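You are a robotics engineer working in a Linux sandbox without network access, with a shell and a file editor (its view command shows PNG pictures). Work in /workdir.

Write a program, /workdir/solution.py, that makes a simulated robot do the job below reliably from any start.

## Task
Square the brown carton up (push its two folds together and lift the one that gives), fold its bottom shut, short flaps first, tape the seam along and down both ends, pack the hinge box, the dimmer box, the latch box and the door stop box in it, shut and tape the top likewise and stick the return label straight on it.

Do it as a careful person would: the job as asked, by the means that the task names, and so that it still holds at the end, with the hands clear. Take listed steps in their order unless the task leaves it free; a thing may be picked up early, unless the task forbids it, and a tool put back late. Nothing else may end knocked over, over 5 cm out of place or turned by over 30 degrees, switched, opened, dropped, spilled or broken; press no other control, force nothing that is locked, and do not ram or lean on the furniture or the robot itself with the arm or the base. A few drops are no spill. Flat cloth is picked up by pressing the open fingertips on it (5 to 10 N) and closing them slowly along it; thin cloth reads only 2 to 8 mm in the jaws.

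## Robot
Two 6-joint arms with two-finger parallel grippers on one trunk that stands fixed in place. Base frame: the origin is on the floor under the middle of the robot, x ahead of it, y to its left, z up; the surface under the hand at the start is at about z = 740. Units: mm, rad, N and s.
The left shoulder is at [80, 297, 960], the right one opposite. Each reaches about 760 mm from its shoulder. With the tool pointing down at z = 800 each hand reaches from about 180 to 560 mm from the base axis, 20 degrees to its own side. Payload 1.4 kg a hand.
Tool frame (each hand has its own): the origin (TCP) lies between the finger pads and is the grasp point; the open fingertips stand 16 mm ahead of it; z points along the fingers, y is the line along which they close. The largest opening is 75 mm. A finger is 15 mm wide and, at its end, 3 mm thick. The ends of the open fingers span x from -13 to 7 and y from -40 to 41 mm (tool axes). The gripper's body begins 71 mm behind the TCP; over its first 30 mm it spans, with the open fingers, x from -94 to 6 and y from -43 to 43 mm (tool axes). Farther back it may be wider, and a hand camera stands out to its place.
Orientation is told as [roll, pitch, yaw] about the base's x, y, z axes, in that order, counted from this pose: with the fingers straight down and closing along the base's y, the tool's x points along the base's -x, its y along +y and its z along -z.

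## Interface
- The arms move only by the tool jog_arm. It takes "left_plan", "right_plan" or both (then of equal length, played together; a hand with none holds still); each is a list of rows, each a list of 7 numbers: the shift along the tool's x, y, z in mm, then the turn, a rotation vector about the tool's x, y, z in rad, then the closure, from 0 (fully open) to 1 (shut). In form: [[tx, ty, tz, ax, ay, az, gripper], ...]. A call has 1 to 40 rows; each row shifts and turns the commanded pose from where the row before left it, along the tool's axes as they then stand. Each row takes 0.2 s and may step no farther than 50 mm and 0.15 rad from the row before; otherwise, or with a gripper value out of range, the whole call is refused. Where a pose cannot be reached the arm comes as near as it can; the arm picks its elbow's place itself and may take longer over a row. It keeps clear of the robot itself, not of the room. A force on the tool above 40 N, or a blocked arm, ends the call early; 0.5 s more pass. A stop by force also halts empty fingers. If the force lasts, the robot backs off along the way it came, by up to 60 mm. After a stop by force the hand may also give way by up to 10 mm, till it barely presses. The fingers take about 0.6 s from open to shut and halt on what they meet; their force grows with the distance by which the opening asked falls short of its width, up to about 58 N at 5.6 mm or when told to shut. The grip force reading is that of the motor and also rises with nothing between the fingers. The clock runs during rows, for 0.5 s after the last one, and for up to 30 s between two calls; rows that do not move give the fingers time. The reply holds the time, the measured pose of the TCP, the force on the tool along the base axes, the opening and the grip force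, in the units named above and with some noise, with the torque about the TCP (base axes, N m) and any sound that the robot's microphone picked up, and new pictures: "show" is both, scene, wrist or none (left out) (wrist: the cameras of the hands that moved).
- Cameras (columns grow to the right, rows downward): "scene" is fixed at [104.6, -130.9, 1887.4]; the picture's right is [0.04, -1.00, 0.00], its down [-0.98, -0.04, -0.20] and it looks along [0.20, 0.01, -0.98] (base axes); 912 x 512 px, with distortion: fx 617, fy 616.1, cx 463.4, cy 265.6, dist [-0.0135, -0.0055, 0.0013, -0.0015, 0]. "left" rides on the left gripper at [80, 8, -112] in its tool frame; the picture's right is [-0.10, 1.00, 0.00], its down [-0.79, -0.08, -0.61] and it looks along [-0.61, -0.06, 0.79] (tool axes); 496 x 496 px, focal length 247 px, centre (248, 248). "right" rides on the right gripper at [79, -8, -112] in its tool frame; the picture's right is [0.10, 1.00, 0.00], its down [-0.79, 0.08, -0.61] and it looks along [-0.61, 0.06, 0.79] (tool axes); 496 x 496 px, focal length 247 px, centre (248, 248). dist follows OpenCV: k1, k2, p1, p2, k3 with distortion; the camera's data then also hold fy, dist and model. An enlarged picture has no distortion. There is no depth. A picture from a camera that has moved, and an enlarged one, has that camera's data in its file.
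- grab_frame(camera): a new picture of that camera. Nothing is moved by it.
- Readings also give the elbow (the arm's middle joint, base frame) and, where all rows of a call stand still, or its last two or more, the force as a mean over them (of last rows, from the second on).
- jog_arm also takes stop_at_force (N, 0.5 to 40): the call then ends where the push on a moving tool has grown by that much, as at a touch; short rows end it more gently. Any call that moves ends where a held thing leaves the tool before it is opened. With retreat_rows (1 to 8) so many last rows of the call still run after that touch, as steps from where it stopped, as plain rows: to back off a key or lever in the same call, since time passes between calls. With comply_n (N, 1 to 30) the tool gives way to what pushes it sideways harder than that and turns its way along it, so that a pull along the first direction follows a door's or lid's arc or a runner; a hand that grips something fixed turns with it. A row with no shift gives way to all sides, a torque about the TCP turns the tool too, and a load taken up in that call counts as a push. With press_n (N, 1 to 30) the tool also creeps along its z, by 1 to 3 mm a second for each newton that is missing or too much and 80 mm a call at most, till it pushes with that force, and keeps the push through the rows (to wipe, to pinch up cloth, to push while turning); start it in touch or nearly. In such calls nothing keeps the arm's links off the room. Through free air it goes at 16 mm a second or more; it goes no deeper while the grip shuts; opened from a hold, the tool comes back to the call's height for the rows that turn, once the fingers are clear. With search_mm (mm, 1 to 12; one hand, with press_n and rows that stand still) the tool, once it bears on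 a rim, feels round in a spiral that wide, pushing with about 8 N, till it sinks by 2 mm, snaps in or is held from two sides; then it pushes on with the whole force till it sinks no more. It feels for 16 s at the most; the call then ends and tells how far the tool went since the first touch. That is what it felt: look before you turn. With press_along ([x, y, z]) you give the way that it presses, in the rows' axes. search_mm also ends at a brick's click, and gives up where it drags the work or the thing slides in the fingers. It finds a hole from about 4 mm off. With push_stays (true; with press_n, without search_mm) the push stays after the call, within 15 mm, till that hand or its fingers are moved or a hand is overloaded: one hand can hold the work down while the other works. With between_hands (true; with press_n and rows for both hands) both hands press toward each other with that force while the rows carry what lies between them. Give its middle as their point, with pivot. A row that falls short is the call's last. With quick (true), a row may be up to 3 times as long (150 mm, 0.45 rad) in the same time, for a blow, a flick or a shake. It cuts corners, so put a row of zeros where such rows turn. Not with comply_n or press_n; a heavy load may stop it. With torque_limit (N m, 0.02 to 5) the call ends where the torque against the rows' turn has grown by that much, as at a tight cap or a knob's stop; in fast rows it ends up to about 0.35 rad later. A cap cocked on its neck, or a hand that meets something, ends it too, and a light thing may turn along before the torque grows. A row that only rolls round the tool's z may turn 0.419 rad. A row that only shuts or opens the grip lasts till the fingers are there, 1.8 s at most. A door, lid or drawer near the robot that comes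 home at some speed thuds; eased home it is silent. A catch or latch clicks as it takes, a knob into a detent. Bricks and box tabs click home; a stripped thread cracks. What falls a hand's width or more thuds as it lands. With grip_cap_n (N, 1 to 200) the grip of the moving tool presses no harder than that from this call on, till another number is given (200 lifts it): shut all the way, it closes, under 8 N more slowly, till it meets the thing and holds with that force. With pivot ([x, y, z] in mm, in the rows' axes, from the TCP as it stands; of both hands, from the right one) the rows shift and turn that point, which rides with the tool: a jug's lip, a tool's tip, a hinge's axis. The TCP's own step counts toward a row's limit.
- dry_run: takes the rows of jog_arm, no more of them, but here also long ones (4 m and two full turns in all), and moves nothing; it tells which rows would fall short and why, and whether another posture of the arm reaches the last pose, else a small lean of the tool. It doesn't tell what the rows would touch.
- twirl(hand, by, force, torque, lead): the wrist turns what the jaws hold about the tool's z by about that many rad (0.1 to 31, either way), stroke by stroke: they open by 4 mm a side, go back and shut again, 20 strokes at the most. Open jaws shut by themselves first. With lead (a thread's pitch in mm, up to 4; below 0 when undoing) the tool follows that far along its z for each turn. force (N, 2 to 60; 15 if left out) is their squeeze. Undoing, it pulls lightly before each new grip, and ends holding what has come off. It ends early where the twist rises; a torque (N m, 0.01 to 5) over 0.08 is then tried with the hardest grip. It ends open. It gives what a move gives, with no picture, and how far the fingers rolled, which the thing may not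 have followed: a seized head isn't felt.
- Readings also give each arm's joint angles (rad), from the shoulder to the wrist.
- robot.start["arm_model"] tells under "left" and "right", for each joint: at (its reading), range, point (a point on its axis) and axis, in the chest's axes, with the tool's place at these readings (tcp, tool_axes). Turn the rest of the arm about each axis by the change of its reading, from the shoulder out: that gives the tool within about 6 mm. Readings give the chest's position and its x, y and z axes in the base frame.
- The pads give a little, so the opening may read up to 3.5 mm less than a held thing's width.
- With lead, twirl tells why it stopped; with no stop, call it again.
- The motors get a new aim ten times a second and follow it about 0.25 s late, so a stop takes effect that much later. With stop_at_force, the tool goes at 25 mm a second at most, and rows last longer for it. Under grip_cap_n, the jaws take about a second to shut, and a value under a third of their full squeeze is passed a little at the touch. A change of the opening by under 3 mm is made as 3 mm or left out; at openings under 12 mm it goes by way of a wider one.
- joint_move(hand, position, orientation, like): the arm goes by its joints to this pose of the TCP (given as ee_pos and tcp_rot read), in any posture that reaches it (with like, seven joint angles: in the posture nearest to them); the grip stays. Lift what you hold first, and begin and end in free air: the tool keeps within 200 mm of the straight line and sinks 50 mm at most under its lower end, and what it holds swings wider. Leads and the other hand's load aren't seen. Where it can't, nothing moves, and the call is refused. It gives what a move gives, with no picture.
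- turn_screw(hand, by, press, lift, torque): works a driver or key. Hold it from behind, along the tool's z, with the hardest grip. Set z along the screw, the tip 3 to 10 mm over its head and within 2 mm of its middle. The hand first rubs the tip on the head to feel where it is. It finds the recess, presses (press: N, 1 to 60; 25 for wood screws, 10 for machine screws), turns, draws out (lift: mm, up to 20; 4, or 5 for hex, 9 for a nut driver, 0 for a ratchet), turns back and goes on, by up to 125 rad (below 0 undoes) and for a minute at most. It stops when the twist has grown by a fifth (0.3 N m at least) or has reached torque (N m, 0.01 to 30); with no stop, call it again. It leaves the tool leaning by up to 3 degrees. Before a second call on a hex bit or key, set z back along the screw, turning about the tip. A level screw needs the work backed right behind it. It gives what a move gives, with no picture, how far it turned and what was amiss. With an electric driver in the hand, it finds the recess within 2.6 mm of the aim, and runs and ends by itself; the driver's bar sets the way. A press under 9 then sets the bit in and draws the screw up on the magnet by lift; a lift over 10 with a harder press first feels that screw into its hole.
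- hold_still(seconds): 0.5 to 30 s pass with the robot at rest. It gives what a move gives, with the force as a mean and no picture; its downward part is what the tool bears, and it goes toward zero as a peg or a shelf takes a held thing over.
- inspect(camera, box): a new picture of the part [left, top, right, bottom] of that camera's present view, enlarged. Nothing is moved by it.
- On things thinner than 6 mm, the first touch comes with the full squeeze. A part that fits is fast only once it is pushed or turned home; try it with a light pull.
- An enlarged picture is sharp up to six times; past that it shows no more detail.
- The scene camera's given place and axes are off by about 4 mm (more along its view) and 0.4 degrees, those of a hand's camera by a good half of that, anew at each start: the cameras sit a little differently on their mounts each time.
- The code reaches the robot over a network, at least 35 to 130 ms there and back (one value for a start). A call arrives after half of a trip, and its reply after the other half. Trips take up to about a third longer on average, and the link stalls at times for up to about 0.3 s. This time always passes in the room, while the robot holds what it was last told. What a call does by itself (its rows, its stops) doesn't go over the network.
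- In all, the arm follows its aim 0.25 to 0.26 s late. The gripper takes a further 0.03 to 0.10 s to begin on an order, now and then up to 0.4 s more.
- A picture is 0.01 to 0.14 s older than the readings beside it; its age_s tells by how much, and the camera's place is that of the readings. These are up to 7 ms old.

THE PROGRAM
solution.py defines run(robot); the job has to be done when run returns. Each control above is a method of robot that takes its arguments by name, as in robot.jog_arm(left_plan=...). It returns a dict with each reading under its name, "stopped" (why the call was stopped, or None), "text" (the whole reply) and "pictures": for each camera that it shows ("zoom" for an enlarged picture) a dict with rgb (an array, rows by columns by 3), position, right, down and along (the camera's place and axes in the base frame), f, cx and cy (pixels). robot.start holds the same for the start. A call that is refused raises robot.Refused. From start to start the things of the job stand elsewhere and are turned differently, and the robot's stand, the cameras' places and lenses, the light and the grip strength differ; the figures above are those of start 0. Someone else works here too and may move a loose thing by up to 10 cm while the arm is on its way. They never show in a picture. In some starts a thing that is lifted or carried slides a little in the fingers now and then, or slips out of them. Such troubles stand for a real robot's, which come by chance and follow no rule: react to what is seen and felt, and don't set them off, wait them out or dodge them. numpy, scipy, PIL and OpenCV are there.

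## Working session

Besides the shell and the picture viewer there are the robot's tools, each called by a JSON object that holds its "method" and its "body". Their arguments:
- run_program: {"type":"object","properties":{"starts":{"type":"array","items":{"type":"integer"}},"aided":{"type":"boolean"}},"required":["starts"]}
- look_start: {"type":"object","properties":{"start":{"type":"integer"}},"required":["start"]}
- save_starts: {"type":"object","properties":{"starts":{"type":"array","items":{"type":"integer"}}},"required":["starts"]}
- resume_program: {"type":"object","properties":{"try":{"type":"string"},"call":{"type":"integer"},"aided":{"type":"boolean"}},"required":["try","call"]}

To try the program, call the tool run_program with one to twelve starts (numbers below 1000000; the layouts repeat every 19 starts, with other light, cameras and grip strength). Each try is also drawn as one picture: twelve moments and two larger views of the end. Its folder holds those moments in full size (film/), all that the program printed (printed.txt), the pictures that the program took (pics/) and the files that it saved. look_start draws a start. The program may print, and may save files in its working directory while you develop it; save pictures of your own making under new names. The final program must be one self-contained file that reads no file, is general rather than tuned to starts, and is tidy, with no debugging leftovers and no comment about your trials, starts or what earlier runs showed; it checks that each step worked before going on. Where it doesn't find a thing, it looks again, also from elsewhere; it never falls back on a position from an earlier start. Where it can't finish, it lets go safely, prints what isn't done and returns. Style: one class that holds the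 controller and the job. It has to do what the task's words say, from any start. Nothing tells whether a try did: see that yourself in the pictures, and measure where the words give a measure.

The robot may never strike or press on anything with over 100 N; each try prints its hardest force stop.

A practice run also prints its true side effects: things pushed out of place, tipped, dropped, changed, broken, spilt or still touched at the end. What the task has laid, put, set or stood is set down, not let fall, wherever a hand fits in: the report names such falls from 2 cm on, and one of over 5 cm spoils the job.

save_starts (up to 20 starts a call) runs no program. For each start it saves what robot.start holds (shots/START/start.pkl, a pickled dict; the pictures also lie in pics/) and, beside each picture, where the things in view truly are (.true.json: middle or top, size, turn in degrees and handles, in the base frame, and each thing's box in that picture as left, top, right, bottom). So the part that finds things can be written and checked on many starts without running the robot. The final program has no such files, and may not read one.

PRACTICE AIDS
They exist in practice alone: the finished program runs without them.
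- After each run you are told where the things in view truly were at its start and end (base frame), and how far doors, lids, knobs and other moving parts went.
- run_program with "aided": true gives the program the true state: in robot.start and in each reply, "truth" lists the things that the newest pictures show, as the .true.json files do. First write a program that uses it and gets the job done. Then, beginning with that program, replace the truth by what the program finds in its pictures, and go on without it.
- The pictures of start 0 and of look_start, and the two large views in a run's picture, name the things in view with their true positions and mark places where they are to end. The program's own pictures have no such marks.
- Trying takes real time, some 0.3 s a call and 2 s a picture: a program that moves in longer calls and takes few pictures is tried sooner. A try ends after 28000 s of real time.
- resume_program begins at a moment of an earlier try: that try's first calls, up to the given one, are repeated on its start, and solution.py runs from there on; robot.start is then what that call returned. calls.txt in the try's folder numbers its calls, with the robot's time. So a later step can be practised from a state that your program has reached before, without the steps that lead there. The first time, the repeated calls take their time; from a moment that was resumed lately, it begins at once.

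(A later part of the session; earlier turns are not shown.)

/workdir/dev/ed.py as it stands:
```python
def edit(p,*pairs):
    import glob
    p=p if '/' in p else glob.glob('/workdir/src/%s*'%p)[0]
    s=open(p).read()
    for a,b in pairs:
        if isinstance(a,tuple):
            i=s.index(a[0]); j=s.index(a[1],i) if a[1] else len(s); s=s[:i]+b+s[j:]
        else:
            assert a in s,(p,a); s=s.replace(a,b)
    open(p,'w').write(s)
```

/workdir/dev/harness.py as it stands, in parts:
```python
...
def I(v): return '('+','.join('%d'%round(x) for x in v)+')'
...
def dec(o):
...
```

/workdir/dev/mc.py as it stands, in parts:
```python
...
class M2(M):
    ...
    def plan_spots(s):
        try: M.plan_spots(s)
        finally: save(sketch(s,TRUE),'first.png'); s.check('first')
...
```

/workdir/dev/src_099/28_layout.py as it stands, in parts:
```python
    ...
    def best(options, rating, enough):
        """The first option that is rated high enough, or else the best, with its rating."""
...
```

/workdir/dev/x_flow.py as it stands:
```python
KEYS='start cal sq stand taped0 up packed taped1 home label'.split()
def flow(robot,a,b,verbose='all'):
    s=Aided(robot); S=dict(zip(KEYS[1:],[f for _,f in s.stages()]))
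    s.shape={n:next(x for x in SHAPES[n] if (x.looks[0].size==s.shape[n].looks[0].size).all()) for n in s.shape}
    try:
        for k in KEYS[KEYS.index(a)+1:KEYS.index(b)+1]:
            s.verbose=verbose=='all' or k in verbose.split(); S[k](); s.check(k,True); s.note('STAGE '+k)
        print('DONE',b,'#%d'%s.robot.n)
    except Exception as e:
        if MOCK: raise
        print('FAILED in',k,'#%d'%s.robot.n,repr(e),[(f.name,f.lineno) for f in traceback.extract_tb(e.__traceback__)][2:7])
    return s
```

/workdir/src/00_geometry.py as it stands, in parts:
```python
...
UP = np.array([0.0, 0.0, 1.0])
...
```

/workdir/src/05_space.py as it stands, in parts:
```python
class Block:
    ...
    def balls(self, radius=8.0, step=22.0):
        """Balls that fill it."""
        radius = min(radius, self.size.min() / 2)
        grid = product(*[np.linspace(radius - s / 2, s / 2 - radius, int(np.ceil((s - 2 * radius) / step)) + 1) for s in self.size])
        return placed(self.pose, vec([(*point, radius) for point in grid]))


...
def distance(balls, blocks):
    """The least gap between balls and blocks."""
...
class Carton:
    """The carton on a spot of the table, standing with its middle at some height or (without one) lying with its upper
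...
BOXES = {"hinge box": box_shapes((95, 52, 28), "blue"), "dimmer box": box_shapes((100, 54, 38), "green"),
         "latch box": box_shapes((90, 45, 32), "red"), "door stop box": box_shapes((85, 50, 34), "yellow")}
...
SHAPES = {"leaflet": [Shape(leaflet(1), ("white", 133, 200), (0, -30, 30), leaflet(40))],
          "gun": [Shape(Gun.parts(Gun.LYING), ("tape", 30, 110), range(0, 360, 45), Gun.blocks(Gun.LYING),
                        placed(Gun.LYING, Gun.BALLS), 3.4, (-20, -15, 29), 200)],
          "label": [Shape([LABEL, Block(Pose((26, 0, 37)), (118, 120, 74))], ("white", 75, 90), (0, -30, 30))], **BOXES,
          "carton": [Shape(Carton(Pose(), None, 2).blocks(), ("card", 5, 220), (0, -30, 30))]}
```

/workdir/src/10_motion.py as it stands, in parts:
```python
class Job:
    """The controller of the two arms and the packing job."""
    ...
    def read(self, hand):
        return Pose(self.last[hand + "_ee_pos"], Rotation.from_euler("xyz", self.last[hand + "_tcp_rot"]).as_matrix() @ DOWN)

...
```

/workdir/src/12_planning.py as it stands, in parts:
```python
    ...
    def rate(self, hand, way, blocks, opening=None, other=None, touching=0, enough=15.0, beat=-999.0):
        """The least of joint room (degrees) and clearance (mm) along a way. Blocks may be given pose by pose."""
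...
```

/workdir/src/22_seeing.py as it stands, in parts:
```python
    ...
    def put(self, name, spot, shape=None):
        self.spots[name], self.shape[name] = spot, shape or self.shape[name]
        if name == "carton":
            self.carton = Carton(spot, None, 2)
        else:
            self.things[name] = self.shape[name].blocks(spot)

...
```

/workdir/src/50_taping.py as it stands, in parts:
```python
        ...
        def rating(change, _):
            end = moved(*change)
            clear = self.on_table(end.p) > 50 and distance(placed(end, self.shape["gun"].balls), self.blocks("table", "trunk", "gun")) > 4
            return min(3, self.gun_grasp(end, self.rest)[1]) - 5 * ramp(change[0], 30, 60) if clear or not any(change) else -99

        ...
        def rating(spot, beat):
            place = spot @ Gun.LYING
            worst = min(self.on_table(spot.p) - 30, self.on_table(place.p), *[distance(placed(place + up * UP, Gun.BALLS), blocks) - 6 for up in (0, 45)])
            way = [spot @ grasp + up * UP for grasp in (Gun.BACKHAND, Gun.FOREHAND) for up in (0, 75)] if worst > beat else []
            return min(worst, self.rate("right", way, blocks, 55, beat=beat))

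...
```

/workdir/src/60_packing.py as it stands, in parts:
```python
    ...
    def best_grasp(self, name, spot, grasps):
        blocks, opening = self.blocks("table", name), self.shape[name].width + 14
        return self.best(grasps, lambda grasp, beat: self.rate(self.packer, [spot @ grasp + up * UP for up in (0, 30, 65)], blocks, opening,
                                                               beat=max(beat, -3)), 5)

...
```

```bash
cd /workdir && cat src/50_taping.py src/60_packing.py
```

```text
    # ---- the tape gun

    def gun_room(self, grasp, *spots, beat=-999.0):
        """How much room the right hand has to grip the gun on these spots. A leaning grasp counts for less."""
        return min(self.way_up("right", spot @ grasp, 55, self.blocks("gun") + self.shape["gun"].blocks(spot), beat)[1]
                   for spot in spots) - 12 * abs(grasp.R[2, 1])

    def gun_grasp(self, *spots, enough=3):
        return self.best((Gun.LYING @ grasp for grasp in Gun.GRASPS), lambda grasp, beat: self.gun_room(grasp, *spots, beat=max(beat, -8)), enough)

    def handy_spot(self, spot):
        """The spot, or else the nearest to it, on which the hand has room to grip the gun."""
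        def moved(far, bearing, turn):
            return spot @ Pose(rz(bearing)[:, 0] * far, rz(turn))

        def rating(change, _):
            end = moved(*change)
            clear = self.on_table(end.p) > 50 and distance(placed(end, self.shape["gun"].balls), self.blocks("table", "trunk", "gun")) > 4
            return min(3, self.gun_grasp(end, self.rest)[1]) - 5 * ramp(change[0], 30, 60) if clear or not any(change) else -99

        changes = [(far, bearing, turn) for far in (0, 18, 36, 60, 100, 160) for bearing in range(0, 360, 45 if far else 360)
                   for turn in (0, 20, -20)]
        return moved(*self.best(sorted(changes, key=lambda change: np.hypot(change[0], 1.2 * change[2])), rating, 3)[0])

    def move_gun(self, spot):
        """Carry the gun to a spot. Where the hand can't grip it, the fingertips slide it out by its hub first."""
        def step():
            if not self.carried["right"]:
                grasp, room = self.gun_grasp(self.spots["gun"], spot)
                self.note("grasp", min(range(49), key=lambda k: (Gun.LYING @ Gun.GRASPS[k]).off(grasp, 99)), room)
                if room < -3 and self.gun_grasp(self.spots["gun"], self.rest)[1] < -3:
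                    self.slide("gun", self.spots["gun"], self.handy_spot(self.spots["gun"]), 12, 60, right=[(0, 0, 53)])
                    return self.find("gun")
                if not self.take("right", "gun", grasp):
                    return
            self.set_down("right", spot)
            self.find("gun")

        self.repeat(step, lambda: self.spots["gun"].off(spot, 120) < 28 and not self.carried["right"], "moving the tape gun", ["right"])

    def gun_rest(self):
        """A place where the gun lies turned so that the hand can grip it both ways round."""
        blocks = self.blocks("table", "gun") + self.lane

        def rating(spot, beat):
            place = spot @ Gun.LYING
            worst = min(self.on_table(spot.p) - 30, self.on_table(place.p), *[distance(placed(place + up * UP, Gun.BALLS), blocks) - 6 for up in (0, 45)])
            way = [spot @ grasp + up * UP for grasp in (Gun.BACKHAND, Gun.FOREHAND) for up in (0, 75)] if worst > beat else []
            return min(worst, self.rate("right", way, blocks, 55, beat=beat))

        places = [spot_at(x, y, yaw) for x, y, yaw in
                  sorted(product(range(220, 640, 20), range(-620, -150, 20), range(-110, 131, 10)), key=lambda o: np.hypot(o[0] - 350, o[1] + 300))]
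        place, room = self.best(places, rating, 14)
        self.note("rest", place.p, place.yaw(), room)
        self.need(room > 0, "there is no room to turn the tape gun")
        return place

    def plan_stroke(self, carton, hold, blocks):
        """The gun's tilt down the last wall, the left hand's pose that steadies the carton meanwhile, and their rating."""
        hold = Gun.LYING.inv() @ hold
        kept, self.held["right"] = self.held["right"], placed(hold.inv(), Gun.BALLS)
        found = []
        for tilt in (52, 46, 60, 70):
            way = [carton @ Pose((0, y, z), Gun.upright(t)) @ hold for y, z, t in ((-150, 10, 5), (-135, 70, 5), (142, 70, tilt), (142, 12, tilt))]
            other = np.vstack([self.balls("right", pose, 20) for pose in way[2:]])
            poses = (tip_at(carton(66, y, Carton.HALF[2] + 3), pointing(bearing, dip, roll))
                     for dip, roll, y, bearing in product((48, 36, 26), (0, -45, -90), (20, 70, -30), (-85, -100, -70)))
            steady, rating = self.best(poses, lambda p, beat: self.rate("left", [p], blocks, 0, other, beat=beat), 15)
            found.append((tilt, steady, min(rating, self.rate("right", way, blocks, 20))))
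            if found[-1][2] >= 15:
                break
        self.held["right"] = kept
        return max(found, key=lambda plan: plan[2])

    def find_seam(self):
        """Measure the shut carton, and set it true by the dark line between its flaps."""
        views = self.views_of(self.carton.pose.p, 260)
        self.find_carton(views)
        lines = vec([[(x, y, self.carton.height + Carton.HALF[2]) for y in range(-110, 111, 4)] for x in (-5, 0, 5)])

        def turned(x, turn):
            return self.carton.spot @ Pose((x + 94 * sin(turn), 0, 0), rz(turn))

        def darkness(change, _):
            pixels, seen = views[0].sees(turned(*change)(lines))
            shade = np.log(views[0].sample(pixels, views[0].rgb).mean(2) + 8.0)
            return np.mean(seen.all(0) * np.clip(shade[::2].min(0) - shade[1], 0, 0.5))

        (x, turn), dark = self.best(product(range(-14, 15), np.arange(-7, 7.5, 0.5)), darkness, 1)
        self.note("seam", x, turn, 100 * dark)
        if dark > 0.06:
            self.put_carton(self.carton.moved(turned(x / 3, turn)))

    def gun_on(self, carton, y, z, tilt):
        """The right hand's pose that holds the gun upright with its roller on the seam's plane."""
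        return carton @ Pose((0, y, z), Gun.upright(tilt)) @ Gun.LYING.inv() @ self.hold["right"]

    def fetch_gun(self):
        """Lift the gun clear of the things round it and bring it, upright, to the carton's right end."""
        if self.gun_room(Gun.BACKHAND, self.spots["gun"]) < -3:
            self.move_gun(self.rest)
        if self.take("right", "gun", Gun.BACKHAND):
            self.find_seam()
            self.need(self.go("right", self.raised("right", 90)), "the gun slipped out")
            self.travel("right", self.gun_on(self.carton.pose, -156, 20, 5))
            self.find_held("right")

    def tape(self):
        """Draw the gun up the right end, along the seam and down the left end, while the left hand holds the carton."""
        carton = self.carton.pose
        holder = [self.resting("left"), 18.0]
        last_tilt, steady, _ = self.plan_stroke(carton, self.hold["right"], self.blocks("carton"))
        wall, top = Carton.HALF[1] + Gun.ROLLER - 4, Carton.HALF[2] + Gun.ROLLER

        def roll(y, z, tilt, ahead=0.0, up=0.0, free=None):
            force, self.point["right"] = carton.R @ vec(0, ahead, up), self.hold["right"].inv()(Gun.LYING.p)
            hold = holder[0].pushing(-holder[1] * UP - force * (0.5, 0.5, 0), holder[0](0, 0, 16))
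            self.need(self.firm(right=self.gun_on(carton, y, z, tilt).pushing(force, carton(0, y, z)), left=hold, cap=6,
                                free={"left": UP, **({"right": carton.R[:, free]} if free else {})}), "the tape gun was stopped")
            reached = carton.inv()(self.at("right")(self.point["right"]))
            self.note("roll", y, z, reached)
            self.need(norm(reached - (0, max(y, reached[1]), z)) < 34, "the tape gun was held back")
            return reached

        def along_wall(end, tilt, first, *heights):
            """If no tape is heard to run, the roller is off the seam's line, and it is tried a little to either side."""
            nonlocal carton
            for turn in (0, 4, -8):
                carton = carton @ Pose((-end * 94 * sin(turn), 0, 0), rz(turn))
                steps, heard = [(gap, first, force) for gap, force in ((9, 0), (5, 0), (1, 2), (0, 5), (0, 6.5))], ""
                for gap, z, force in steps + [(0, z, 6) for z in heights]:
                    roll(end * (wall + gap), z, tilt, -end * force, -0.8 * end * (z != first), force and 1)
                    heard += self.last["text"]
                if re.search(r"heard:.*\brip", heard):
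                    return
                self.note("silent", turn)
                roll(end * (wall + 9), heights[-1], tilt)
            raise Failed("the tape did not stick")

        roll(-wall - 18, 6, 5)
        along_wall(-1, 5, 6, 15, 24, 33, 39)
        for z, force in ((42, 5), (43, 1.5), (54, 0.5), (66, 0)):
            roll(-wall, z, 5, force, 1, force and 1)
        any(roll(3 - wall, top + 6, 5, 0, 1)[2] > top + 2 for _ in range(4))
        roll(13 - wall, top + 5, 10)
        for n in range(8):  # the roller may stick at the edge and then jump ahead
            passed = roll(-113, top + 2, 15, 0.4 * n)[1]
            if passed > -117:
                break
        for y, force in ((-113, 3), (-112, 7), (-98, 7), (-80, 7), (-60, 7), (-40, 7), (-20, 7), (0, 7)):
            passed = roll(np.clip(passed - 15, y, 0), top, 15, 0.1 * force, -force, 2)[1]
        self.ease("left")
        self.go("left", [holder[0], holder[0] + 35 * UP], speed=60)
        self.travel("left", steady + 30 * UP, 0)
        self.go("left", [steady, steady.pushing(-16 * UP, steady(0, 0, 16))], speed=60)
        holder[:] = self.resting("left"), 16.0
        for y in (0, 20, 40, 60, 80, 97, 108, 113):
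            roll(y, top, np.interp(y, (0, 97), (20, last_tilt)), 0.7, -7, 2)
        roll(114, top + 2, last_tilt)
        roll(wall + 5, top + 3, last_tilt)
        for gap in (12, 18, 24, 30):  # till roller and blade come clear of the edge
            roll(wall + gap, top - 8, last_tilt)
            if roll(wall + gap, 37, last_tilt)[2] < 41:
                break
        along_wall(1, last_tilt, 38, 31, 23, 15, 8)
        roll(wall + 6, 8, 30, -3, 0, 1)  # the blade comes onto the tape
        roll(wall + 20, 25, 40)
        self.ease()
        self.move(left=[steady, steady + 35 * UP], right=self.gun_on(carton, wall + 20, 90, 40), speed=80)
        self.point["right"] = vec(0, 0, 16)

    def taped(self):
        """Whether the flaps lie shut, with tape all along the seam and down both ends."""
        if self.see_carton().upper.min() < 85:
            return False
        carton, (_, wall, top) = self.carton.pose, Carton.HALF
        strips = [(UP, [(0, y, top) for y in range(-110, 111, 20)])] + [
            (carton.R[:, 1] * end, [(0, end * wall, z) for z in (42, 34, 26, 20)]) for end in (1, -1)]
        for hand, (facing, strip) in zip(HANDS, strips[1:]):
            self.watch(hand, carton(strip[0]), facing=facing)
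        views, bare = self.screened(self.views_of(carton.p, 200)), 0
        for facing, strip in strips:
            points, contrasts = carton(vec(strip)[:, None] + np.outer((-48, 48, -8, 8), (1, 0, 0))), [np.full(len(strip), np.nan)]
            for view, error in product(views, (-5, 0, 5)):
                shades = np.log(view.sample(view.project(points + error * facing), cv2.blur(view.rgb, (3, 3))) + 8.0)
                shades[~view.sees(points)[1] | (unit(view.pose.p - points) @ facing < 0.35)] = np.nan
                contrasts.append(np.fmax(*np.fmin.reduce(norm(shades[:, 2:, None] - shades[:, None, :2]), 2).T))
            self.note("tint", np.fmax.reduce(contrasts) * 100)
            bare += np.sum(np.fmax.reduce(contrasts) < 0.1)
        return bare < 2

    def seal(self):
        """Shut the upper flaps and tape them."""
        try:
            self.press_shut()
            self.repeat(self.fetch_gun, lambda: self.carried["right"], "fetching the tape gun", ["right"])
            self.tape()
        except Failed:
            self.carton, self.guesses = self.carton.sprung(), [self.carton] * int(self.carton.upper.min() > 85)
            raise
        self.guesses = [self.carton.sprung()]
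        self.move_gun(self.rest)

    # ---- the boxes

    def grasps(self, name, tilts=(-32, -40, -25), shifts=(0, -8, 8), leans=(0,)):
        """Poses of the tool across a box, from its spot: by default those with which the hand fits into the carton."""
        length, _, height = self.shape[name].looks[0].size
        return [Pose(R=rz(turn)) @ Pose((shift, 0, max(20.5, height - 10) + abs(lean) / 4), rx(lean) @ pointing(0, 90 + tilt))
                for lean, shift, tilt, turn in product(leans, shifts, tilts, (0, 180)) if abs(shift) < length / 2 - 13]

    def best_grasp(self, name, spot, grasps):
        blocks, opening = self.blocks("table", name), self.shape[name].width + 14
        return self.best(grasps, lambda grasp, beat: self.rate(self.packer, [spot @ grasp + up * UP for up in (0, 30, 65)], blocks, opening,
                                                               beat=max(beat, -3)), 5)

    def draw_near(self, name):
        """Slide a box that is out of reach toward the shoulder, with a fingertip on its top."""
        start = self.spots[name]
        self.slide(name, start, start + 110 * unit(BASE[self.packer] - start.p), 6, **{self.packer: [self.shape[name].looks[0].size * UP]})
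        self.find(name)

    def shift_box(self, name):
        """Move a box out of the carton's way, to a place from where it can be packed."""
        grasp, room = self.best_grasp(name, self.spots[name],
                                      self.grasps(name, (-15, -30, 0, -42, 15, -52, 30), (0, 12, -12, 21, -21, 28, -28), (0, 14, -14)))
        if room < 1:
            return self.draw_near(name)
        balls, blocks, packing = self.shape[name].balls, self.blocks("table", name) + self.zone, self.grasps(name, shifts=(0,))

        def rating(place, beat):
            worst = min((distance(placed(place, balls), blocks) - 20) / 3, self.on_table(place.p) - 30)
            for grasps in ([grasp], packing):
                if worst > max(beat, 0):
                    worst = min(worst, self.best_grasp(name, place, grasps)[1])
            return worst

        turn = heading(grasp.R[:, 1]) - 90
        azimuths = SIDE[self.packer] * vec(sorted(range(-20, 93, 4), key=lambda azimuth: abs(azimuth - 15)))
        places = [Pose(BASE[self.packer] + rz(azimuth) @ vec(radius, 0, 0), rz(azimuth - turn + skew)) for skew, radius, azimuth in
                  product((0, 40, -40, 80, -80), (380, 350, 410, 320, 440, 290, 470, 500, 530), azimuths)]
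        place, room = self.best(places, rating, 5)
        self.note("shift", name, place.p, place.yaw(), room)
        self.need(room > 0, "there is no free place for the %s" % name)
        if self.take(self.packer, name, grasp):
            self.set_down(self.packer, place)
            self.find(name)

    def in_carton(self, point):
        carton = self.carton
        return bool(carton and carton.height == Carton.ON_BOTTOM and (abs(carton.pose.inv()(point)) < Carton.HALF)[:2].all())

    def far_end(self):
        """The end of the carton away from the packing arm's shoulder: only there has the hand room to set a box down."""
        return -np.sign(self.carton.spot.inv()(BASE[self.packer])[1])

    def way_in(self):
        """The way of the held box down between the flaps, to a corner at the far end."""
        name, carton, end, hold = self.carried[self.packer], self.carton, self.far_end(), self.hold[self.packer]
        length, width, _ = self.shape[name].looks[0].size
        blocks = carton.blocks()[:8] + self.blocks("table", "carton")

        def way(pitch, inner, gap, lean, side):
            R = ry(-side * lean) @ rx(end * pitch) @ rz(90 + 90 * end - heading(hold.R[:, 1]))
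            place = Pose((side * (width / 2 + gap), end * (length / 2 + inner), 2 * Carton.BOARD + (width * sin(lean) + length * abs(sin(pitch))) / 2), R)
            return [carton.spot @ (place + (-side * inward, 0, up)) for inward, up in ((20, 200), (14, 130), (2, 50), (0, 14), (0, 0))]

        def rating(option, beat):
            places = way(*option)[::-1]
            room = distance(placed(places[0], self.shape[name].balls), blocks) - 7
            return room if room <= beat else min(room, self.rate(self.packer, [p @ hold for p in places], blocks, width + 3, beat=beat))

        option, room = self.best(product((0, 7, -7, 14, -14), (8, 13, 4), (12, 17, 7, 2), (6, 11, 0), (1, -1)), rating, 5)
        self.note("way", name, option, room)
        self.need(room > -7, "there is no room for the %s in the carton" % name)
        return way(*option)

    def loose(self):
        """The boxes that are not packed, the nearest first."""
        return sorted((name for name in BOXES if not self.in_carton(self.spots[name].p)), key=lambda name: norm(self.spots[name].p - BASE[self.packer]))

    def packed(self):
        return [name for name in BOXES if name not in self.loose()]

    def put_carton(self, carton):
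        """Note where the carton is, with the boxes in it."""
        for name in self.packed():
            self.put(name, carton.spot @ self.carton.spot.inv() @ self.spots[name])
        self.carton = carton

    def look_in(self):
        """See from above how the boxes lie in the carton."""
        def over(dip):
            return [self.carton.spot @ tip_at((-10, 0, 220), pointing(90 * self.far_end(), dip))]

        self.travel(self.packer, *over(*self.choose(self.packer, over, product((85, 78, 70, 60)), self.blocks(), 75, enough=3, what="a look")), 75)
        views = self.views_of(self.carton.pose.p, 260)
        self.find_carton(views)
        for name in self.packed():
            if not self.search(name, views, self.spots[name].p, 0, 0.36):
                with suppress(Failed):  # a box that is seen nowhere else lies hidden behind a wall
                    self.find(name)

    def turn_carton(self, spot):
        self.take_ends(spot, [self.packer])
        self.let_go(self.packer)
        self.look_in()

    def pack_next(self):
        """Take the next step of packing: two boxes go in at one end, then the carton is turned for the other two."""
        self.find_carton()
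        if sum(self.carton.spot.inv()(self.spots[name].p)[1] * self.far_end() > 0 for name in self.packed()) > 1:
            return self.turn_carton(self.pack_spots[int(self.far_end() != SIDE[self.packer])])
        for name in self.loose():
            grasp, room = self.best_grasp(name, self.spots[name], self.grasps(name))
            if room > 0:
                if self.take(self.packer, name, grasp):
                    self.set_down(self.packer)
                    self.look_in()
                return
        self.shift_box(self.loose()[0])
```

```bash
cd /workdir && cat dev/m2.sh dev/mc.sh; rm -rf dev/src_101; cp -r src dev/src_101; (time dev/m2.sh) 2>&1 | grep -E '!!|rror|While|real|Stopped' | cut -c1-200 | head -50
```

```text
#!/bin/bash
# mock on two cores
cd /workdir; L=(${@:-0 1 2 3 4 5 6 7 8 9 10 11 12 13 14 15 16 17})
printf '%s\n' ${L[@]} | OMP_NUM_THREADS=1 OPENBLAS_NUM_THREADS=1 xargs -P2 -I{} sh -c 'python3 dev/mockall.py {} > /tmp/mock_{}.txt 2>&1'
for l in ${L[@]}; do cat /tmp/mock_$l.txt; done | sed -E "s/ +/ /g; s/ 740\. ?//g; s/\.[0-9]?//g; s/ box//g; s/'//g; s/shift //g" | cut -c1-330
#!/bin/bash
cd /workdir; mkdir -p /tmp/mc
printf '%s\n' $@ | OMP_NUM_THREADS=1 OPENBLAS_NUM_THREADS=1 xargs -P2 -I{} sh -c 'timeout 400 python3 dev/mc.py {} > /tmp/mc/{}.txt 2>&1 || echo "== {} FAIL timeout" >> /tmp/mc/{}.txt'
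for l in $@; do cat /tmp/mc/$l.txt; done > /tmp/mc/all.txt
grep -vE '^== [0-9]+ ok [0-9]+s cpu[0-9]+ $' /tmp/mc/all.txt | sed 's/ box//g; s/While //g; s/ the / /g; s/ did not succeed//g' | cut -c1-${W:-230}; echo "ok: $(grep -c '^== [0-9]* ok' /tmp/mc/all.txt) of $#"
!! grasp 4 6
!! left the door stop [, 52, -45] -20 (0s)
While packing, no free way for the left arm
!! ~~~~^^^^^^^^^^^^^^^^^^^^^^ | File "<string>", line 7, in flow | File "<string>", line 2376, in pack | File "<string>", line 1409, in repeat |Failed: packing did not succeed |
!! grasp 4 6
 !! room right -5 call 254
real	3m27.869s
```

```bash
cd /workdir && cat dev/mockall.py | head -60; cat dev/mc.py | head -70; sed -n 1,80p dev/lib.py | cut -c1-200
```

```text
"""kinematic dry run from the truth or a found-checkpoint: mockall.py layouts..."""
import io
exec(open('/workdir/dev/lib.py').read()); exec(open('/workdir/dev/x_aided.py').read()); exec(open('/workdir/dev/x_flow.py').read())
import os
LOG={}
MOCK=True; STATE=''
class Mock:
    Refused=ValueError
    def __init__(s,st): s.st=st; s.state=dict(st,stopped=None,text='heard: rip',truth=None); s.start=dict(s.state); s.pose={h:Pose(st[h+'_ee_pos'],Rotation.from_euler('xyz',st[h+'_tcp_rot']).as_matrix()@DOWN) for h in HANDS}
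    def jog_arm(s,**k):
        for h in HANDS:
            for r in k.get(h+'_plan',[]): s.pose[h]=s.pose[h]@Pose(r[:3],rot(r[3:6])); s.state[h+'_grip_width']=max(3,75*(1-r[6]))
            s.state[h+'_ee_pos']=list(s.pose[h].p); s.state[h+'_tcp_rot']=list(Rotation.from_matrix(s.pose[h].R@DOWN).as_euler('xyz'))
        s.state['time']+=.5+.2*max(len(k.get(h+'_plan',[])) for h in HANDS); return dict(s.state)
class M(Aided):
    def views_of(s,*a): return []
    def snap(s,*a,**k): pass
    def survey(s): s.move(**{h:Pose((250,k*500,990),rz(-20*k)@ry(-10)@DOWN) for h,k in SIDE.items()},joints=True)
    def check(s,*a): pass
    def survey_aside(s,*a): pass
    def find_all(s,views):
        for n,p in SP.items(): s.put(n,p,SHAPES[n][0])
        s.learn_grey=lambda v:0; Job.find_all(s,[]); s.table=CK['table']; s.offset=CK['offset']; s.base=CK['base']; s.trunk=CK['trunk']; s.things.update(CK['things']); s.goal={h:s.at(h) for h in HANDS}
Aided=M
def fit(views,model,seeds,*a): return vec(seeds[0]),1
for L in sys.argv[1:]:
    fs=[f for f in sorted(glob.glob('/workdir/runs/*/ck_found.pk')) if int(f.split('start')[-1].split('/')[0])%19==int(L)]
    if not fs and L=='8': fs=['/workdir/runs/062_start8/ck_cal.pk']
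    if not fs: continue
    CK=dec(pickle.load(open('/workdir/dev/found/%s.pk'%L,'rb'))); SP=CK['spots']; d='/tmp/mock/%s'%L; os.makedirs(d,exist_ok=True); os.chdir(d); open('notes.txt','w')
    INJECT[:]=eval('['+os.environ.get('INJ','')+']')
    m=Mock(pickle.load(open('/workdir/shots/%s/start.pkl'%L,'rb'))); o=io.StringIO(); t=time.time()
    try:
        with contextlib.redirect_stdout(o): flow(m,'start','label','')
    except Exception: o.write('!! '+''.join(traceback.format_exc().splitlines(True)[-5:]).replace('\n',' |')+'\n')
    open('out.txt','w').write(o.getvalue())
    print('==',L,'%.0f s, cpu %.0f'%(m.state['time'],time.time()-t),[l.split('|')[0].split(' ',1)[1].strip() for l in open('notes.txt') if l.split()[1] in('spots','shift','rest','label')])
    print(''.join(dict.fromkeys(l for l in o.getvalue().splitlines(True) if '!!' in l or 'While' in l)),end='',flush=True)
"""kinematic dry run on made-up layouts: mc.py seeds..."""
import sys; ARGS=sys.argv[1:]; sys.argv[1:]=[]
exec(open('/workdir/dev/mockall.py').read()); exec(open('/workdir/dev/synth.py').read())
class M2(M):
    def find_all(s,views):
        global JOB; JOB=s
        for n,p in SP.items(): s.put(n,p,SHAPES[n][0])
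        s.learn_grey=lambda v:0; Job.find_all(s,[]); r=np.random.default_rng(int(L)); s.set_errors(np.r_[np.radians([.1,.5,.4,2.5,1.6,3])*np.clip(r.normal(size=(2,6)),-2,2),np.zeros((5,6))]); s.goal={h:s.at(h) for h in HANDS}
    def bare(s,views,grid):
        return np.float64([[cv2.pointPolygonTest(TRUE,(float(p[0]),float(p[1])),False) for p in row] for row in grid])
    def plan_spots(s):
        try: M.plan_spots(s)
        finally: save(sketch(s,TRUE),'first.png'); s.check('first')
    def row(s,h,pose,c):
        r=M.row(s,h,pose,c); s.nrow=getattr(s,'nrow',0)+1
        if s.nrow%3==0:
            for n in ('wall','leaflet'):
                d=distance(s.balls(h),s.things.get(n,[]))
                if d<(10 if n=='wall' else -5): print('!! near',n,round(d),h,[f.name for f in traceback.extract_stack() if f.name not in('row','play','move','go','firm','settle','<lambda>','jaws')][-1])
        return r
    def give(s,*a): return np.zeros(6)
    def check(s,name,*a): pickle.dump(enc({k:v for k,v in s.__dict__.items() if k not in('robot','learn_grey','last')}|{'last':{k:v for k,v in s.last.items() if k!='pictures'}}),open('ck_%s.pk'%name,'wb'))
    def slide(s,*a,**k): print('!! slide' if a[0]=='carton' else '',a[0]); Job.slide(s,*a,**k)
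Aided=M2
def brief(t):
    L=[l.strip() for l in t.splitlines() if '!!' in l or 'While' in l]; R=[l for l in L if l.startswith('!! room')]; N=sorted([l for l in L if l.startswith('!! near')],key=lambda l:-float(l.split()[3])); L=[l for l in L if l not in N]+list({l.split()[-1]:l for l in N}.values())
    return list(dict.fromkeys(l for l in L if l not in R))+sorted(R,key=lambda l:float(l.split()[3]))[:1]
for L in ARGS:
    SP,TRUE,OFF=synth(int(L)); d='/tmp/mc/%s'%L; os.makedirs(d,exist_ok=True); os.chdir(d); open('notes.txt','w')
    m=Mock(pickle.load(open('/workdir/shots/%d/start.pkl'%(int(L)%18),'rb'))); o=io.StringIO(); t=time.time(); ok='ok'
    try:
        with contextlib.redirect_stdout(o): flow(m,'start',os.environ.get('UPTO','label'),'')
    except Failed as e: ok='FAIL '+str(e)
    except Exception: ok='FAIL '+''.join(traceback.format_exc().splitlines(True)[-5:]).replace('\n',' |')
    open('out.txt','w').write(o.getvalue()); save(sketch(JOB,TRUE),'last.png'); JOB.check('last')
    print('==',L,ok,'%.0fs cpu%.0f'%(m.state['time'],time.time()-t),' | '.join(brief(o.getvalue())),flush=True)
import glob,sys,json
exec(''.join(open(f).read() for f in sorted(glob.glob('/workdir/src/[0-8]*.py')))+open('/workdir/dev/harness.py').read())
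def loadview(run,n):
    v=View.__new__(View); v.__dict__.update(dec(pickle.load(open(f'/workdir/runs/{run}/v{n:03d}.pk','rb')))); v.rgb=cv2.imread(f'/workdir/runs/{run}/v{n:03d}.png')[...,::-1].copy(); return v
def loadtruth(run,n): return {t['name'].replace('brown carton ',''):t for t in pickle.load(open(f'/workdir/runs/{run}/t{n:03d}.pk','rb')) or []}
def viewlist(run): return sorted(int(f.split('/v')[-1][:-3]) for f in glob.glob(f'/workdir/runs/{run}/v[0-9]*.pk'))
def loadjob(run,ck):
    j=Job.__new__(Job); j.base={h:Pose() for h in HANDS}; j.trunk=Pose(); j.__dict__.update(dec(pickle.load(open(f'/workdir/runs/{run}/ck_{ck}.pk','rb')))); return j
def alltruth(s):
    T={}
    for c in ('scene','left','right'):
        for t in json.load(open(f'/workdir/shots/{s%19}/pics/000_{c}.true.json'))['things']: T[t['name'].replace('brown carton ','')]=t
    return T
def poly(im,v,Pts,col=(0,255,255),closed=True,k=1):
    Pts=vec(Pts)
    if closed: Pts=np.vstack([Pts,Pts[:1]])
    for a,b in zip(Pts[:-1],Pts[1:]):
        Q=a+(b-a)*np.linspace(0,1,12)[:,None]; Q=Q[(Q-v.pose.p)@v.pose.R[:,2]>10]
        if len(Q)>1: cv2.polylines(im,[np.round((v.project(Q)*k-.5)*16).astype(np.int32)],False,col,1,cv2.LINE_AA,4)
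def rect(v,o,ex,ey,xr,yr,sc,grid=None):
    X,Y=np.meshgrid(np.arange(xr[0],xr[1],1/sc),np.arange(yr[1],yr[0],-1/sc))
    im=v.sample(v.project(vec(o)+X[...,None]*vec(ex)+Y[...,None]*vec(ey)),v.rgb)
    if grid:
        g=im.copy()
        for x in range(int(np.ceil(xr[0]/grid)*grid),int(xr[1]),grid):
            u=int((x-xr[0])*sc); cv2.line(g,(u,0),(u,g.shape[0]),(0,255,255),1); cv2.putText(im,str(x),(u+2,12),0,.35,(255,255,0),1)
        for y in range(int(np.ceil(yr[0]/grid)*grid),int(yr[1]),grid):
            w=int((yr[1]-y)*sc); cv2.line(g,(0,w),(g.shape[1],w),(0,255,255),1); cv2.putText(im,str(y),(2,w-2),0,.35,(255,255,0),1)
        im=cv2.addWeighted(im,.75,g,.25,0)
    return im
def save(im,f='/tmp/m.png'): Image.fromarray(im).save(f)
def tile(ims,cols,w=None):
    if w: ims=[cv2.resize(i,(w,int(i.shape[0]*w/i.shape[1])),interpolation=cv2.INTER_AREA) for i in ims]
    h=max(i.shape[0] for i in ims);w=max(i.shape[1] for i in ims)
    ims=[np.pad(i,((0,h-i.shape[0]),(0,w-i.shape[1]),(0,0))) for i in ims]; ims+=[ims[0]*0]*(-len(ims)%cols)
    save(np.vstack([np.hstack(ims[i:i+cols]) for i in range(0,len(ims),cols)]))
exec(open('/workdir/dev/x_common.py').read())
def draw(im,v,parts,col=(0,255,255),k=1):
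    e=edge_points(parts); P_=np.einsum("nij,nj->ni", vec([b.pose.R for b in parts])[e[0]], e[1]) + vec([b.pose.p for b in parts])[e[0]]
    for u in v.project(P_[v.outline(parts,e,3)[0]]): cv2.circle(im,tuple(np.int32((u*k-.5)*16).tolist()),24,col,-1,cv2.LINE_AA,4)
def fixview(j,v):
    for k in 'balls grey grid arm_depth depth'.split(): setattr(v,k,None)
    v.maps={}
    if not hasattr(v,'strain'): v.strain=.5+(norm(j.goal[v.name].push[:3])/5 if v.name!='scene' else 0)
    if getattr(v,'hands',None) is None: v.hands={h:(forward(h,inverse(h,p)[0]-j.offset[h]*(v.call>24)),w) for h,(p,w) in v.arms.items()}
    return j.place_view(v)
def surveyed(run):
    j=loadjob(run,'cal'); j.things={}; j.carton=None; j.grey={}; j.held={h:None for h in HANDS}
    V=[loadview(run,n) for n in viewlist(run) if n<=j.ncall]
    for v in V:
        if not hasattr(v,'arms'):
            L=[l for l in open(f'/workdir/runs/{run}/log.txt') if 'left_ee_pos' in l and int(l.split()[0][1:])<=v.call]
            if L:
                g=lambda k:json.loads(re.search(k+r': (\[[^]]*\])',L[-1])[1]); v.arms={h:(Pose(g(h+'_ee_pos'),Rotation.from_euler('xyz',g(h+'_tcp_rot')).as_matrix()@DOWN),0) for h in HANDS}
    V=[fixview(j,v) for v in V if hasattr(v,'arms')]; j.learn_grey(V); return j,V
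def show(v,parts,reach=3,H=496):
    k=H/v.rgb.shape[0]; im=cv2.resize(v.rgb,None,fx=k,fy=k)
    e=edge_points(parts); P_=np.einsum("nij,nj->ni", vec([b.pose.R for b in parts])[e[0]], e[1]) + vec([b.pose.p for b in parts])[e[0]]
    i,out,end,clear,filled=v.outline(parts,e,reach)
    for u,c,f in zip(v.project(P_[i]),clear,filled): cv2.circle(im,tuple(np.int32((u*k-.5)*16).tolist()),32,(0,255,0) if c>.5 else (0,120,255) if f>.5 else (255,0,0),-1,cv2.LINE_AA,4)
    return im
def getviews(j,run,a,b): return [fixview(j,loadview(run,n)) for n in viewlist(run) if a<=n<=b]
def why(j,hand,way,opening,*without):
    for p in way:
        b=j.balls(hand,p,opening); G={n:distance(b,j.blocks(*[m for m in ['table','trunk','carton',*j.things] if m!=n])) for n in ['table','trunk','carton',*j.things] if n not in without}
        n=min(G,key=G.get); print(I(p.p),'room %.0f'%j.room(hand,p),I(np.degrees(inverse(hand,p)[0])),n,'%.0f'%G[n])
def found(L):
    run=[f for f in sorted(glob.glob('/workdir/runs/*/ck_found.pk')) if int(f.split('start')[-1].split('/')[0])%19==int(L)][-1].split('/')[-2]
    j=loadjob(run,'found'); j.note=lambda *a:0; j.plan_spots(); return j
def mcjob(L,ck):
    j=Job.__new__(Job); j.__dict__.update(dec(pickle.load(open(f'/tmp/mc/{L}/ck_{ck}.pk','rb')))); j.note=lambda *a:0; return j
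def recal(run):
    class R: start=pickle.load(open('/workdir/shots/%d/start.pkl'%(int(run.split('start')[1])%19),'rb'))
    j=Job(R); j.note=lambda *a:setattr(j,'noted',a); N=viewlist(run); V=[loadview(run,n) for n in N]
    for h in HANDS:
        v=next(v for v in V if v.name==h); j.mount[h]=v.hands[h][0].inv()@v.told
    print(j.calibrate(V[:15])); V=[fixview(j,v) for v in V]; return j,V
```

```bash
cd /workdir && cat > /tmp/e.py <<'E'
exec(open('/workdir/dev/ed.py').read())
edit('60',
('''    def best_grasp(self, name, spot, grasps):
        blocks, opening = self.blocks("table", name), self.shape[name].width + 14
        return self.best(grasps, lambda grasp, beat: self.rate(self.packer, [spot @ grasp + up * UP for up in (0, 30, 65)], blocks, opening,
                                                               beat=max(beat, -3)), 5)
''','''    def best_grasp(self, name, spot, grasps=None, blocks=None):
        """The best of some grasps, or of all there are, on a box at a spot, and its rating."""
        grasps = grasps or self.grasps(name, (-15, -30, 0, -42, 15, -52, 30), (0, 12, -12, 21, -21, 28, -28), (0, 14, -14))
        blocks, opening = blocks or self.blocks("table", name), self.shape[name].width + 14
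        return self.best(grasps, lambda grasp, beat: self.rate(self.packer, [spot @ grasp + up * UP for up in (0, 30, 65)], blocks, opening,
                                                               beat=max(beat, -3)), 5)
'''),
('''        grasp, room = self.best_grasp(name, self.spots[name],
                                      self.grasps(name, (-15, -30, 0, -42, 15, -52, 30), (0, 12, -12, 21, -21, 28, -28), (0, 14, -14)))
''','''        grasp, room = self.best_grasp(name, self.spots[name])
'''))
E
python3 /tmp/e.py; cat > /tmp/t.py <<'E'
exec(open('/workdir/dev/lib.py').read())
for L in range(19):
    j=Job.__new__(Job); j.__dict__.update(dec(pickle.load(open(f'/workdir/dev/found/{L}.pk','rb')))); j.note=lambda *a:0
    j.plan_spots()
    out=[]
    for n in BOXES:
        if distance(j.things[n][0].balls(), j.zone) < 12: out.append('Z'); continue
        r=[]
        for sp in j.pack_spots:
            B=j.blocks('table','carton',*BOXES)+Carton(sp,Carton.ON_BOTTOM).blocks()[:8]
            r.append('%d/%d'%(j.best_grasp(n,j.spots[n],j.grasps(n),B)[1],j.best_grasp(n,j.spots[n],None,B)[1]))
        out.append('%s %s'%(I(j.spots[n].p[:2]),' '.join(r)) if r!=['5/5','5/5'] else 'ok')
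    print(L,j.packer,out)
E
python3 /tmp/t.py
```

```text
Traceback (most recent call last):
  File "/tmp/t.py", line 4, in <module>
    j.plan_spots()
    ~~~~~~~~~~~~^^
  File "<string>", line 1440, in plan_spots
  File "<string>", line 787, in blocks
AttributeError: 'Job' object has no attribute 'carton'. Did you mean: 'in_carton'?
```

```bash
cd /workdir && cat dev/refind.py; cat > /tmp/t.py <<'E'
exec(open('/workdir/dev/lib.py').read())
for L in range(19):
    class R: start=pickle.load(open('/workdir/shots/%d/start.pkl'%L,'rb'))
    j=Job(R); CK=dec(pickle.load(open(f'/workdir/dev/found/{L}.pk','rb'))); j.__dict__.update(CK); j.note=lambda *a:0
    for n,p in CK['spots'].items(): j.put(n,p,SHAPES[n][0])
    j.plan_spots()
    out=[]
    for n in BOXES:
        if distance(j.things[n][0].balls(), j.zone) < 12: out.append('Z%d'%j.best_grasp(n,j.spots[n])[1]); continue
        r=[]
        for sp in j.pack_spots:
            B=j.blocks('table','carton',*BOXES)+Carton(sp,Carton.ON_BOTTOM).blocks()[:8]
            r.append('%d/%d'%(j.best_grasp(n,j.spots[n],j.grasps(n),B)[1],j.best_grasp(n,j.spots[n],None,B)[1]))
        out.append('%s %s'%(I(j.spots[n].p[:2]),' '.join(r)) if min(int(x.split('/')[0]) for x in r)<5 else 'ok')
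    print(L,j.packer,out)
E
python3 /tmp/t.py
```

```text
"""recalibrate and find anew, offline, on the survey pictures of runs: refind.py layouts... -> dev/found/L.pk"""
exec(open('/workdir/dev/lib.py').read())
import os; os.makedirs('/workdir/dev/found',exist_ok=True)
for L in map(int,sys.argv[1:]):
    run=[f for f in sorted(glob.glob('/workdir/runs/*/ck_found.pk')) if int(f.split('start')[-1].split('/')[0])%19==L][-1].split('/')[-2]
    class R: start=pickle.load(open('/workdir/shots/%d/start.pkl'%L,'rb'))
    old=loadjob(run,'found'); j=Job(R); notes=[]; j.note=lambda *a:notes.append(a); j.mount=old.mount; j.scene.told=old.scene.told
    V=[loadview(run,n) for n in viewlist(run) if n<=old.ncall]; t=time.time()
    j.calibrate(V[:15]); t=time.time()-t; V=[fixview(j,v) for v in V]
    j.survey_aside=lambda views,turn:j.calibrate(V[:23]); j.look_round=lambda *a:[]
    j.find_all(V); T=alltruth(L); z=[]
    for n in ['gun','label','carton',*BOXES]:
        S=SHAPES[n][0]; s0=j.spots[n]
        z.append(fit(j.screened(V,n),lambda x:S.parts(spot_at(*x[:3])+x[3]*UP),[(*s0.p[:2],s0.yaw(),0)],(40,40,30,20),16)[0][3])
    print('%2d'%L,'%.0fs'%t,I(notes[0][1:3]),'z',vec(z),'xy',np.mean([j.trunk.inv()(j.spots[n].p)[:2]-T[n]['centre'][:2] for n in BOXES if n in T],0),'trunk',I(j.trunk.p),'%.1f'%j.trunk.yaw(),'vs old',I(j.spots['carton'].p-old.spots['carton'].p),flush=True)
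    d={k:v for k,v in j.__dict__.items() if k in('spots','table','offset','base','trunk','things')}; pickle.dump(enc(d),open('/workdir/dev/found/%d.pk'%L,'wb'))
0 left ['(202,307) -3/12 -3/12', 'ok', 'Z14', 'Z15']
1 left ['ok', 'ok', '(627,259) -7/15 -7/15', 'ok']
2 left ['ok', 'ok', 'ok', 'ok']
3 left ['ok', 'ok', 'ok', '(646,156) 6/5 -5/-4']
4 left ['ok', 'ok', '(639,490) -45/9 -45/9', 'ok']
5 left ['ok', '(585,500) -25/15 -25/15', '(757,452) -58/9 -58/9', '(674,355) -8/10 -8/10']
6 left ['ok', 'ok', '(670,236) -78/-18 -78/-18', 'Z8']
7 left ['ok', 'ok', 'ok', '(645,382) -5/7 -5/7']
8 left ['ok', 'ok', 'ok', 'ok']
9 left ['ok', 'ok', 'ok', '(659,322) -5/15 -5/15']
10 left ['ok', 'ok', 'ok', 'ok']
11 left ['ok', 'ok', 'Z15', 'ok']
12 left ['ok', '(347,327) 0/5 11/15', 'ok', '(632,326) -20/6 -20/6']
13 left ['ok', 'Z13', 'Z15', '(610,360) -5/15 -5/15']
14 left ['ok', 'ok', 'ok', 'ok']
15 left ['ok', 'ok', 'ok', '(719,384) -124/-66 -124/-66']
16 left ['ok', 'ok', '(452,357) -2/15 15/15', '(533,326) 10/15 4/8']
17 left ['ok', 'ok', 'ok', '(735,349) -134/-77 -134/-77']
18 right ['Z11', 'Z15', 'Z15', 'Z9']
```

```bash
cd /workdir && for l in 3 6 15 17; do echo L$l; grep -E ' (slide|shift) ' /tmp/mock/$l/notes.txt | cut -c1-70 | awk '$3==13||$2=="shift"' | uniq; done; ls -d runs/*_start{6,25,44,15,34,53,17,36,55} 2>/dev/null; for r in $(ls -d runs/*_start{6,25,44,15,34,53,17,36} 2>/dev/null); do echo $r; grep -E ' (shift) ' $r/notes.txt 2>/dev/null| cut -c1-80; grep -c ' slide' $r/notes.txt 2>/dev/null; done
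```

```text
L3
#344 slide 13 |l e(-1,0,-10) P(4,-2,-6) w3 |r e(0,0,0) P(0,0,0) w75
#345 slide 13 |l e(-1,0,-10) P(4,-2,-6) w3 |r e(0,0,0) P(0,0,0) w75
#346 shift door stop box [425.3 404.7 740. ] 16.0 15.0 |l e(0,0,0) P(0
#353 shift door stop box [425.3 404.7 740. ] 16.0 15.0 |l e(0,0,0) P(0
#360 shift door stop box [425.3 404.7 740. ] 16.0 15.0 |l e(0,0,0) P(0
#367 shift door stop box [425.3 404.7 740. ] 16.0 15.0 |l e(0,0,0) P(0
#374 shift door stop box [425.3 404.7 740. ] 16.0 15.0 |l e(0,0,0) P(0
#381 shift door stop box [425.3 404.7 740. ] 16.0 15.0 |l e(0,0,0) P(0
#388 shift door stop box [425.3 404.7 740. ] 16.0 15.0 |l e(0,0,0) P(0
#395 shift door stop box [425.3 404.7 740. ] 16.0 15.0 |l e(0,0,0) P(0
#402 shift door stop box [425.3 404.7 740. ] 16.0 15.0 |l e(0,0,0) P(0
#409 shift door stop box [425.3 404.7 740. ] 16.0 15.0 |l e(0,0,0) P(0
#416 shift door stop box [425.3 404.7 740. ] 16.0 15.0 |l e(0,0,0) P(0
#423 shift door stop box [425.3 404.7 740. ] 16.0 15.0 |l e(0,0,0) P(0
#430 shift door stop box [425.3 404.7 740. ] 16.0 15.0 |l e(0,0,0) P(0
#437 shift door stop box [425.3 404.7 740. ] 16.0 15.0 |l e(0,0,0) P(0
#444 shift door stop box [425.3 404.7 740. ] 16.0 15.0 |l e(0,0,0) P(0
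L6
#1 shift door stop box [422.  492.5 740. ] -152.0 7.4 |l e(0,0,0) P(0,
#345 slide 13 |l e(-6,1,-13) P(4,0,-6) w3 |r e(0,0,0) P(0,0,0) w75
#346 slide 13 |l e(-6,1,-13) P(4,0,-6) w3 |r e(0,0,0) P(0,0,0) w75
L15
#336 slide 13 |l e(-8,-2,-18) P(4,1,-6) w3 |r e(0,0,0) P(0,0,0) w75
#337 slide 13 |l e(-8,-1,-18) P(4,1,-6) w3 |r e(0,0,0) P(0,0,0) w75
#338 shift door stop box [425.3 404.7 740. ] -164.0 15.0 |l e(0,0,0) P
L17
#339 slide 13 |l e(-8,-1,-19) P(4,1,-6) w3 |r e(0,0,0) P(0,0,0) w75
#340 slide 13 |l e(-8,-1,-19) P(4,1,-6) w3 |r e(0,0,0) P(0,0,0) w75
#341 shift door stop box [425.3 404.7 740. ] -164.0 15.0 |l e(0,0,0) P
runs/002_start6
runs/003_start6
runs/004_start6
runs/005_start6
runs/072_start6
runs/073_start15
runs/073_start17
runs/074_start6
runs/078_start15
runs/080_start15
runs/080_start17
runs/081_start15
runs/081_start17
runs/082_start15
runs/082_start17
runs/083_start15
runs/083_start17
runs/084_start15
runs/085_start15
runs/085_start17
runs/086_start15
runs/086_start17
runs/087_start25
runs/088_start34
runs/088_start36
runs/090_start34
runs/091_start44
runs/098_start53
runs/002_start6
runs/003_start6
runs/004_start6
runs/005_start6
runs/072_start6
#23 shift door stop box [436.3 352.9 740. ] -92.0 3.4 |l e(0,0,0) P(0,0,0) w0 |r
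0
runs/073_start15
0
runs/073_start17
0
runs/074_start6
#23 shift door stop box [382.3 501.4 740. ] -148.0 8.6 |l e(0,1,0) P(0,0,0) w0 |
0
runs/078_start15
0
runs/080_start15
0
runs/080_start17
0
runs/081_start15
0
runs/081_start17
0
runs/082_start15
0
runs/082_start17
0
runs/083_start15
0
runs/083_start17
0
runs/084_start15
runs/085_start15
0
runs/085_start17
0
runs/086_start15
#516 shift door stop box [425.3 404.7 740. ] -164.0 15.0 |l e(-1,-2,-6) P(0,0,0)
#546 shift door stop box [425.3 404.7 740. ] -164.0 15.0 |l e(-2,0,-1) P(0,0,0) 
#573 shift door stop box [425.3 404.7 740. ] -164.0 15.0 |l e(-2,1,-1) P(0,0,0) 
#603 shift door stop box [425.3 404.7 740. ] -164.0 15.0 |l e(0,1,-5) P(0,0,0) w
0
runs/086_start17
0
runs/087_start25
#23 shift door stop box [382.3 501.4 740. ] -148.0 8.6 |l e(2,-1,-2) P(0,0,0) w0
0
runs/088_start34
0
runs/088_start36
#493 shift door stop box [425.3 404.7 740. ] -164.0 15.0 |l e(-4,1,-3) P(0,0,0) 
0
runs/090_start34
#506 shift door stop box [425.3 404.7 740. ] -164.0 15.0 |l e(-1,0,-5) P(0,0,0) 
#523 shift door stop box [425.3 404.7 740. ] -164.0 15.0 |l e(-3,0,-6) P(0,0,0) 
0
runs/091_start44
#23 shift door stop box [382.3 501.4 740. ] -148.0 8.6 |l e(2,0,-2) P(0,0,0) w0 
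0
runs/098_start53
#516 shift door stop box [425.3 404.7 740. ] -164.0 15.0 |l e(-1,1,-5) P(0,0,0) 
15
```

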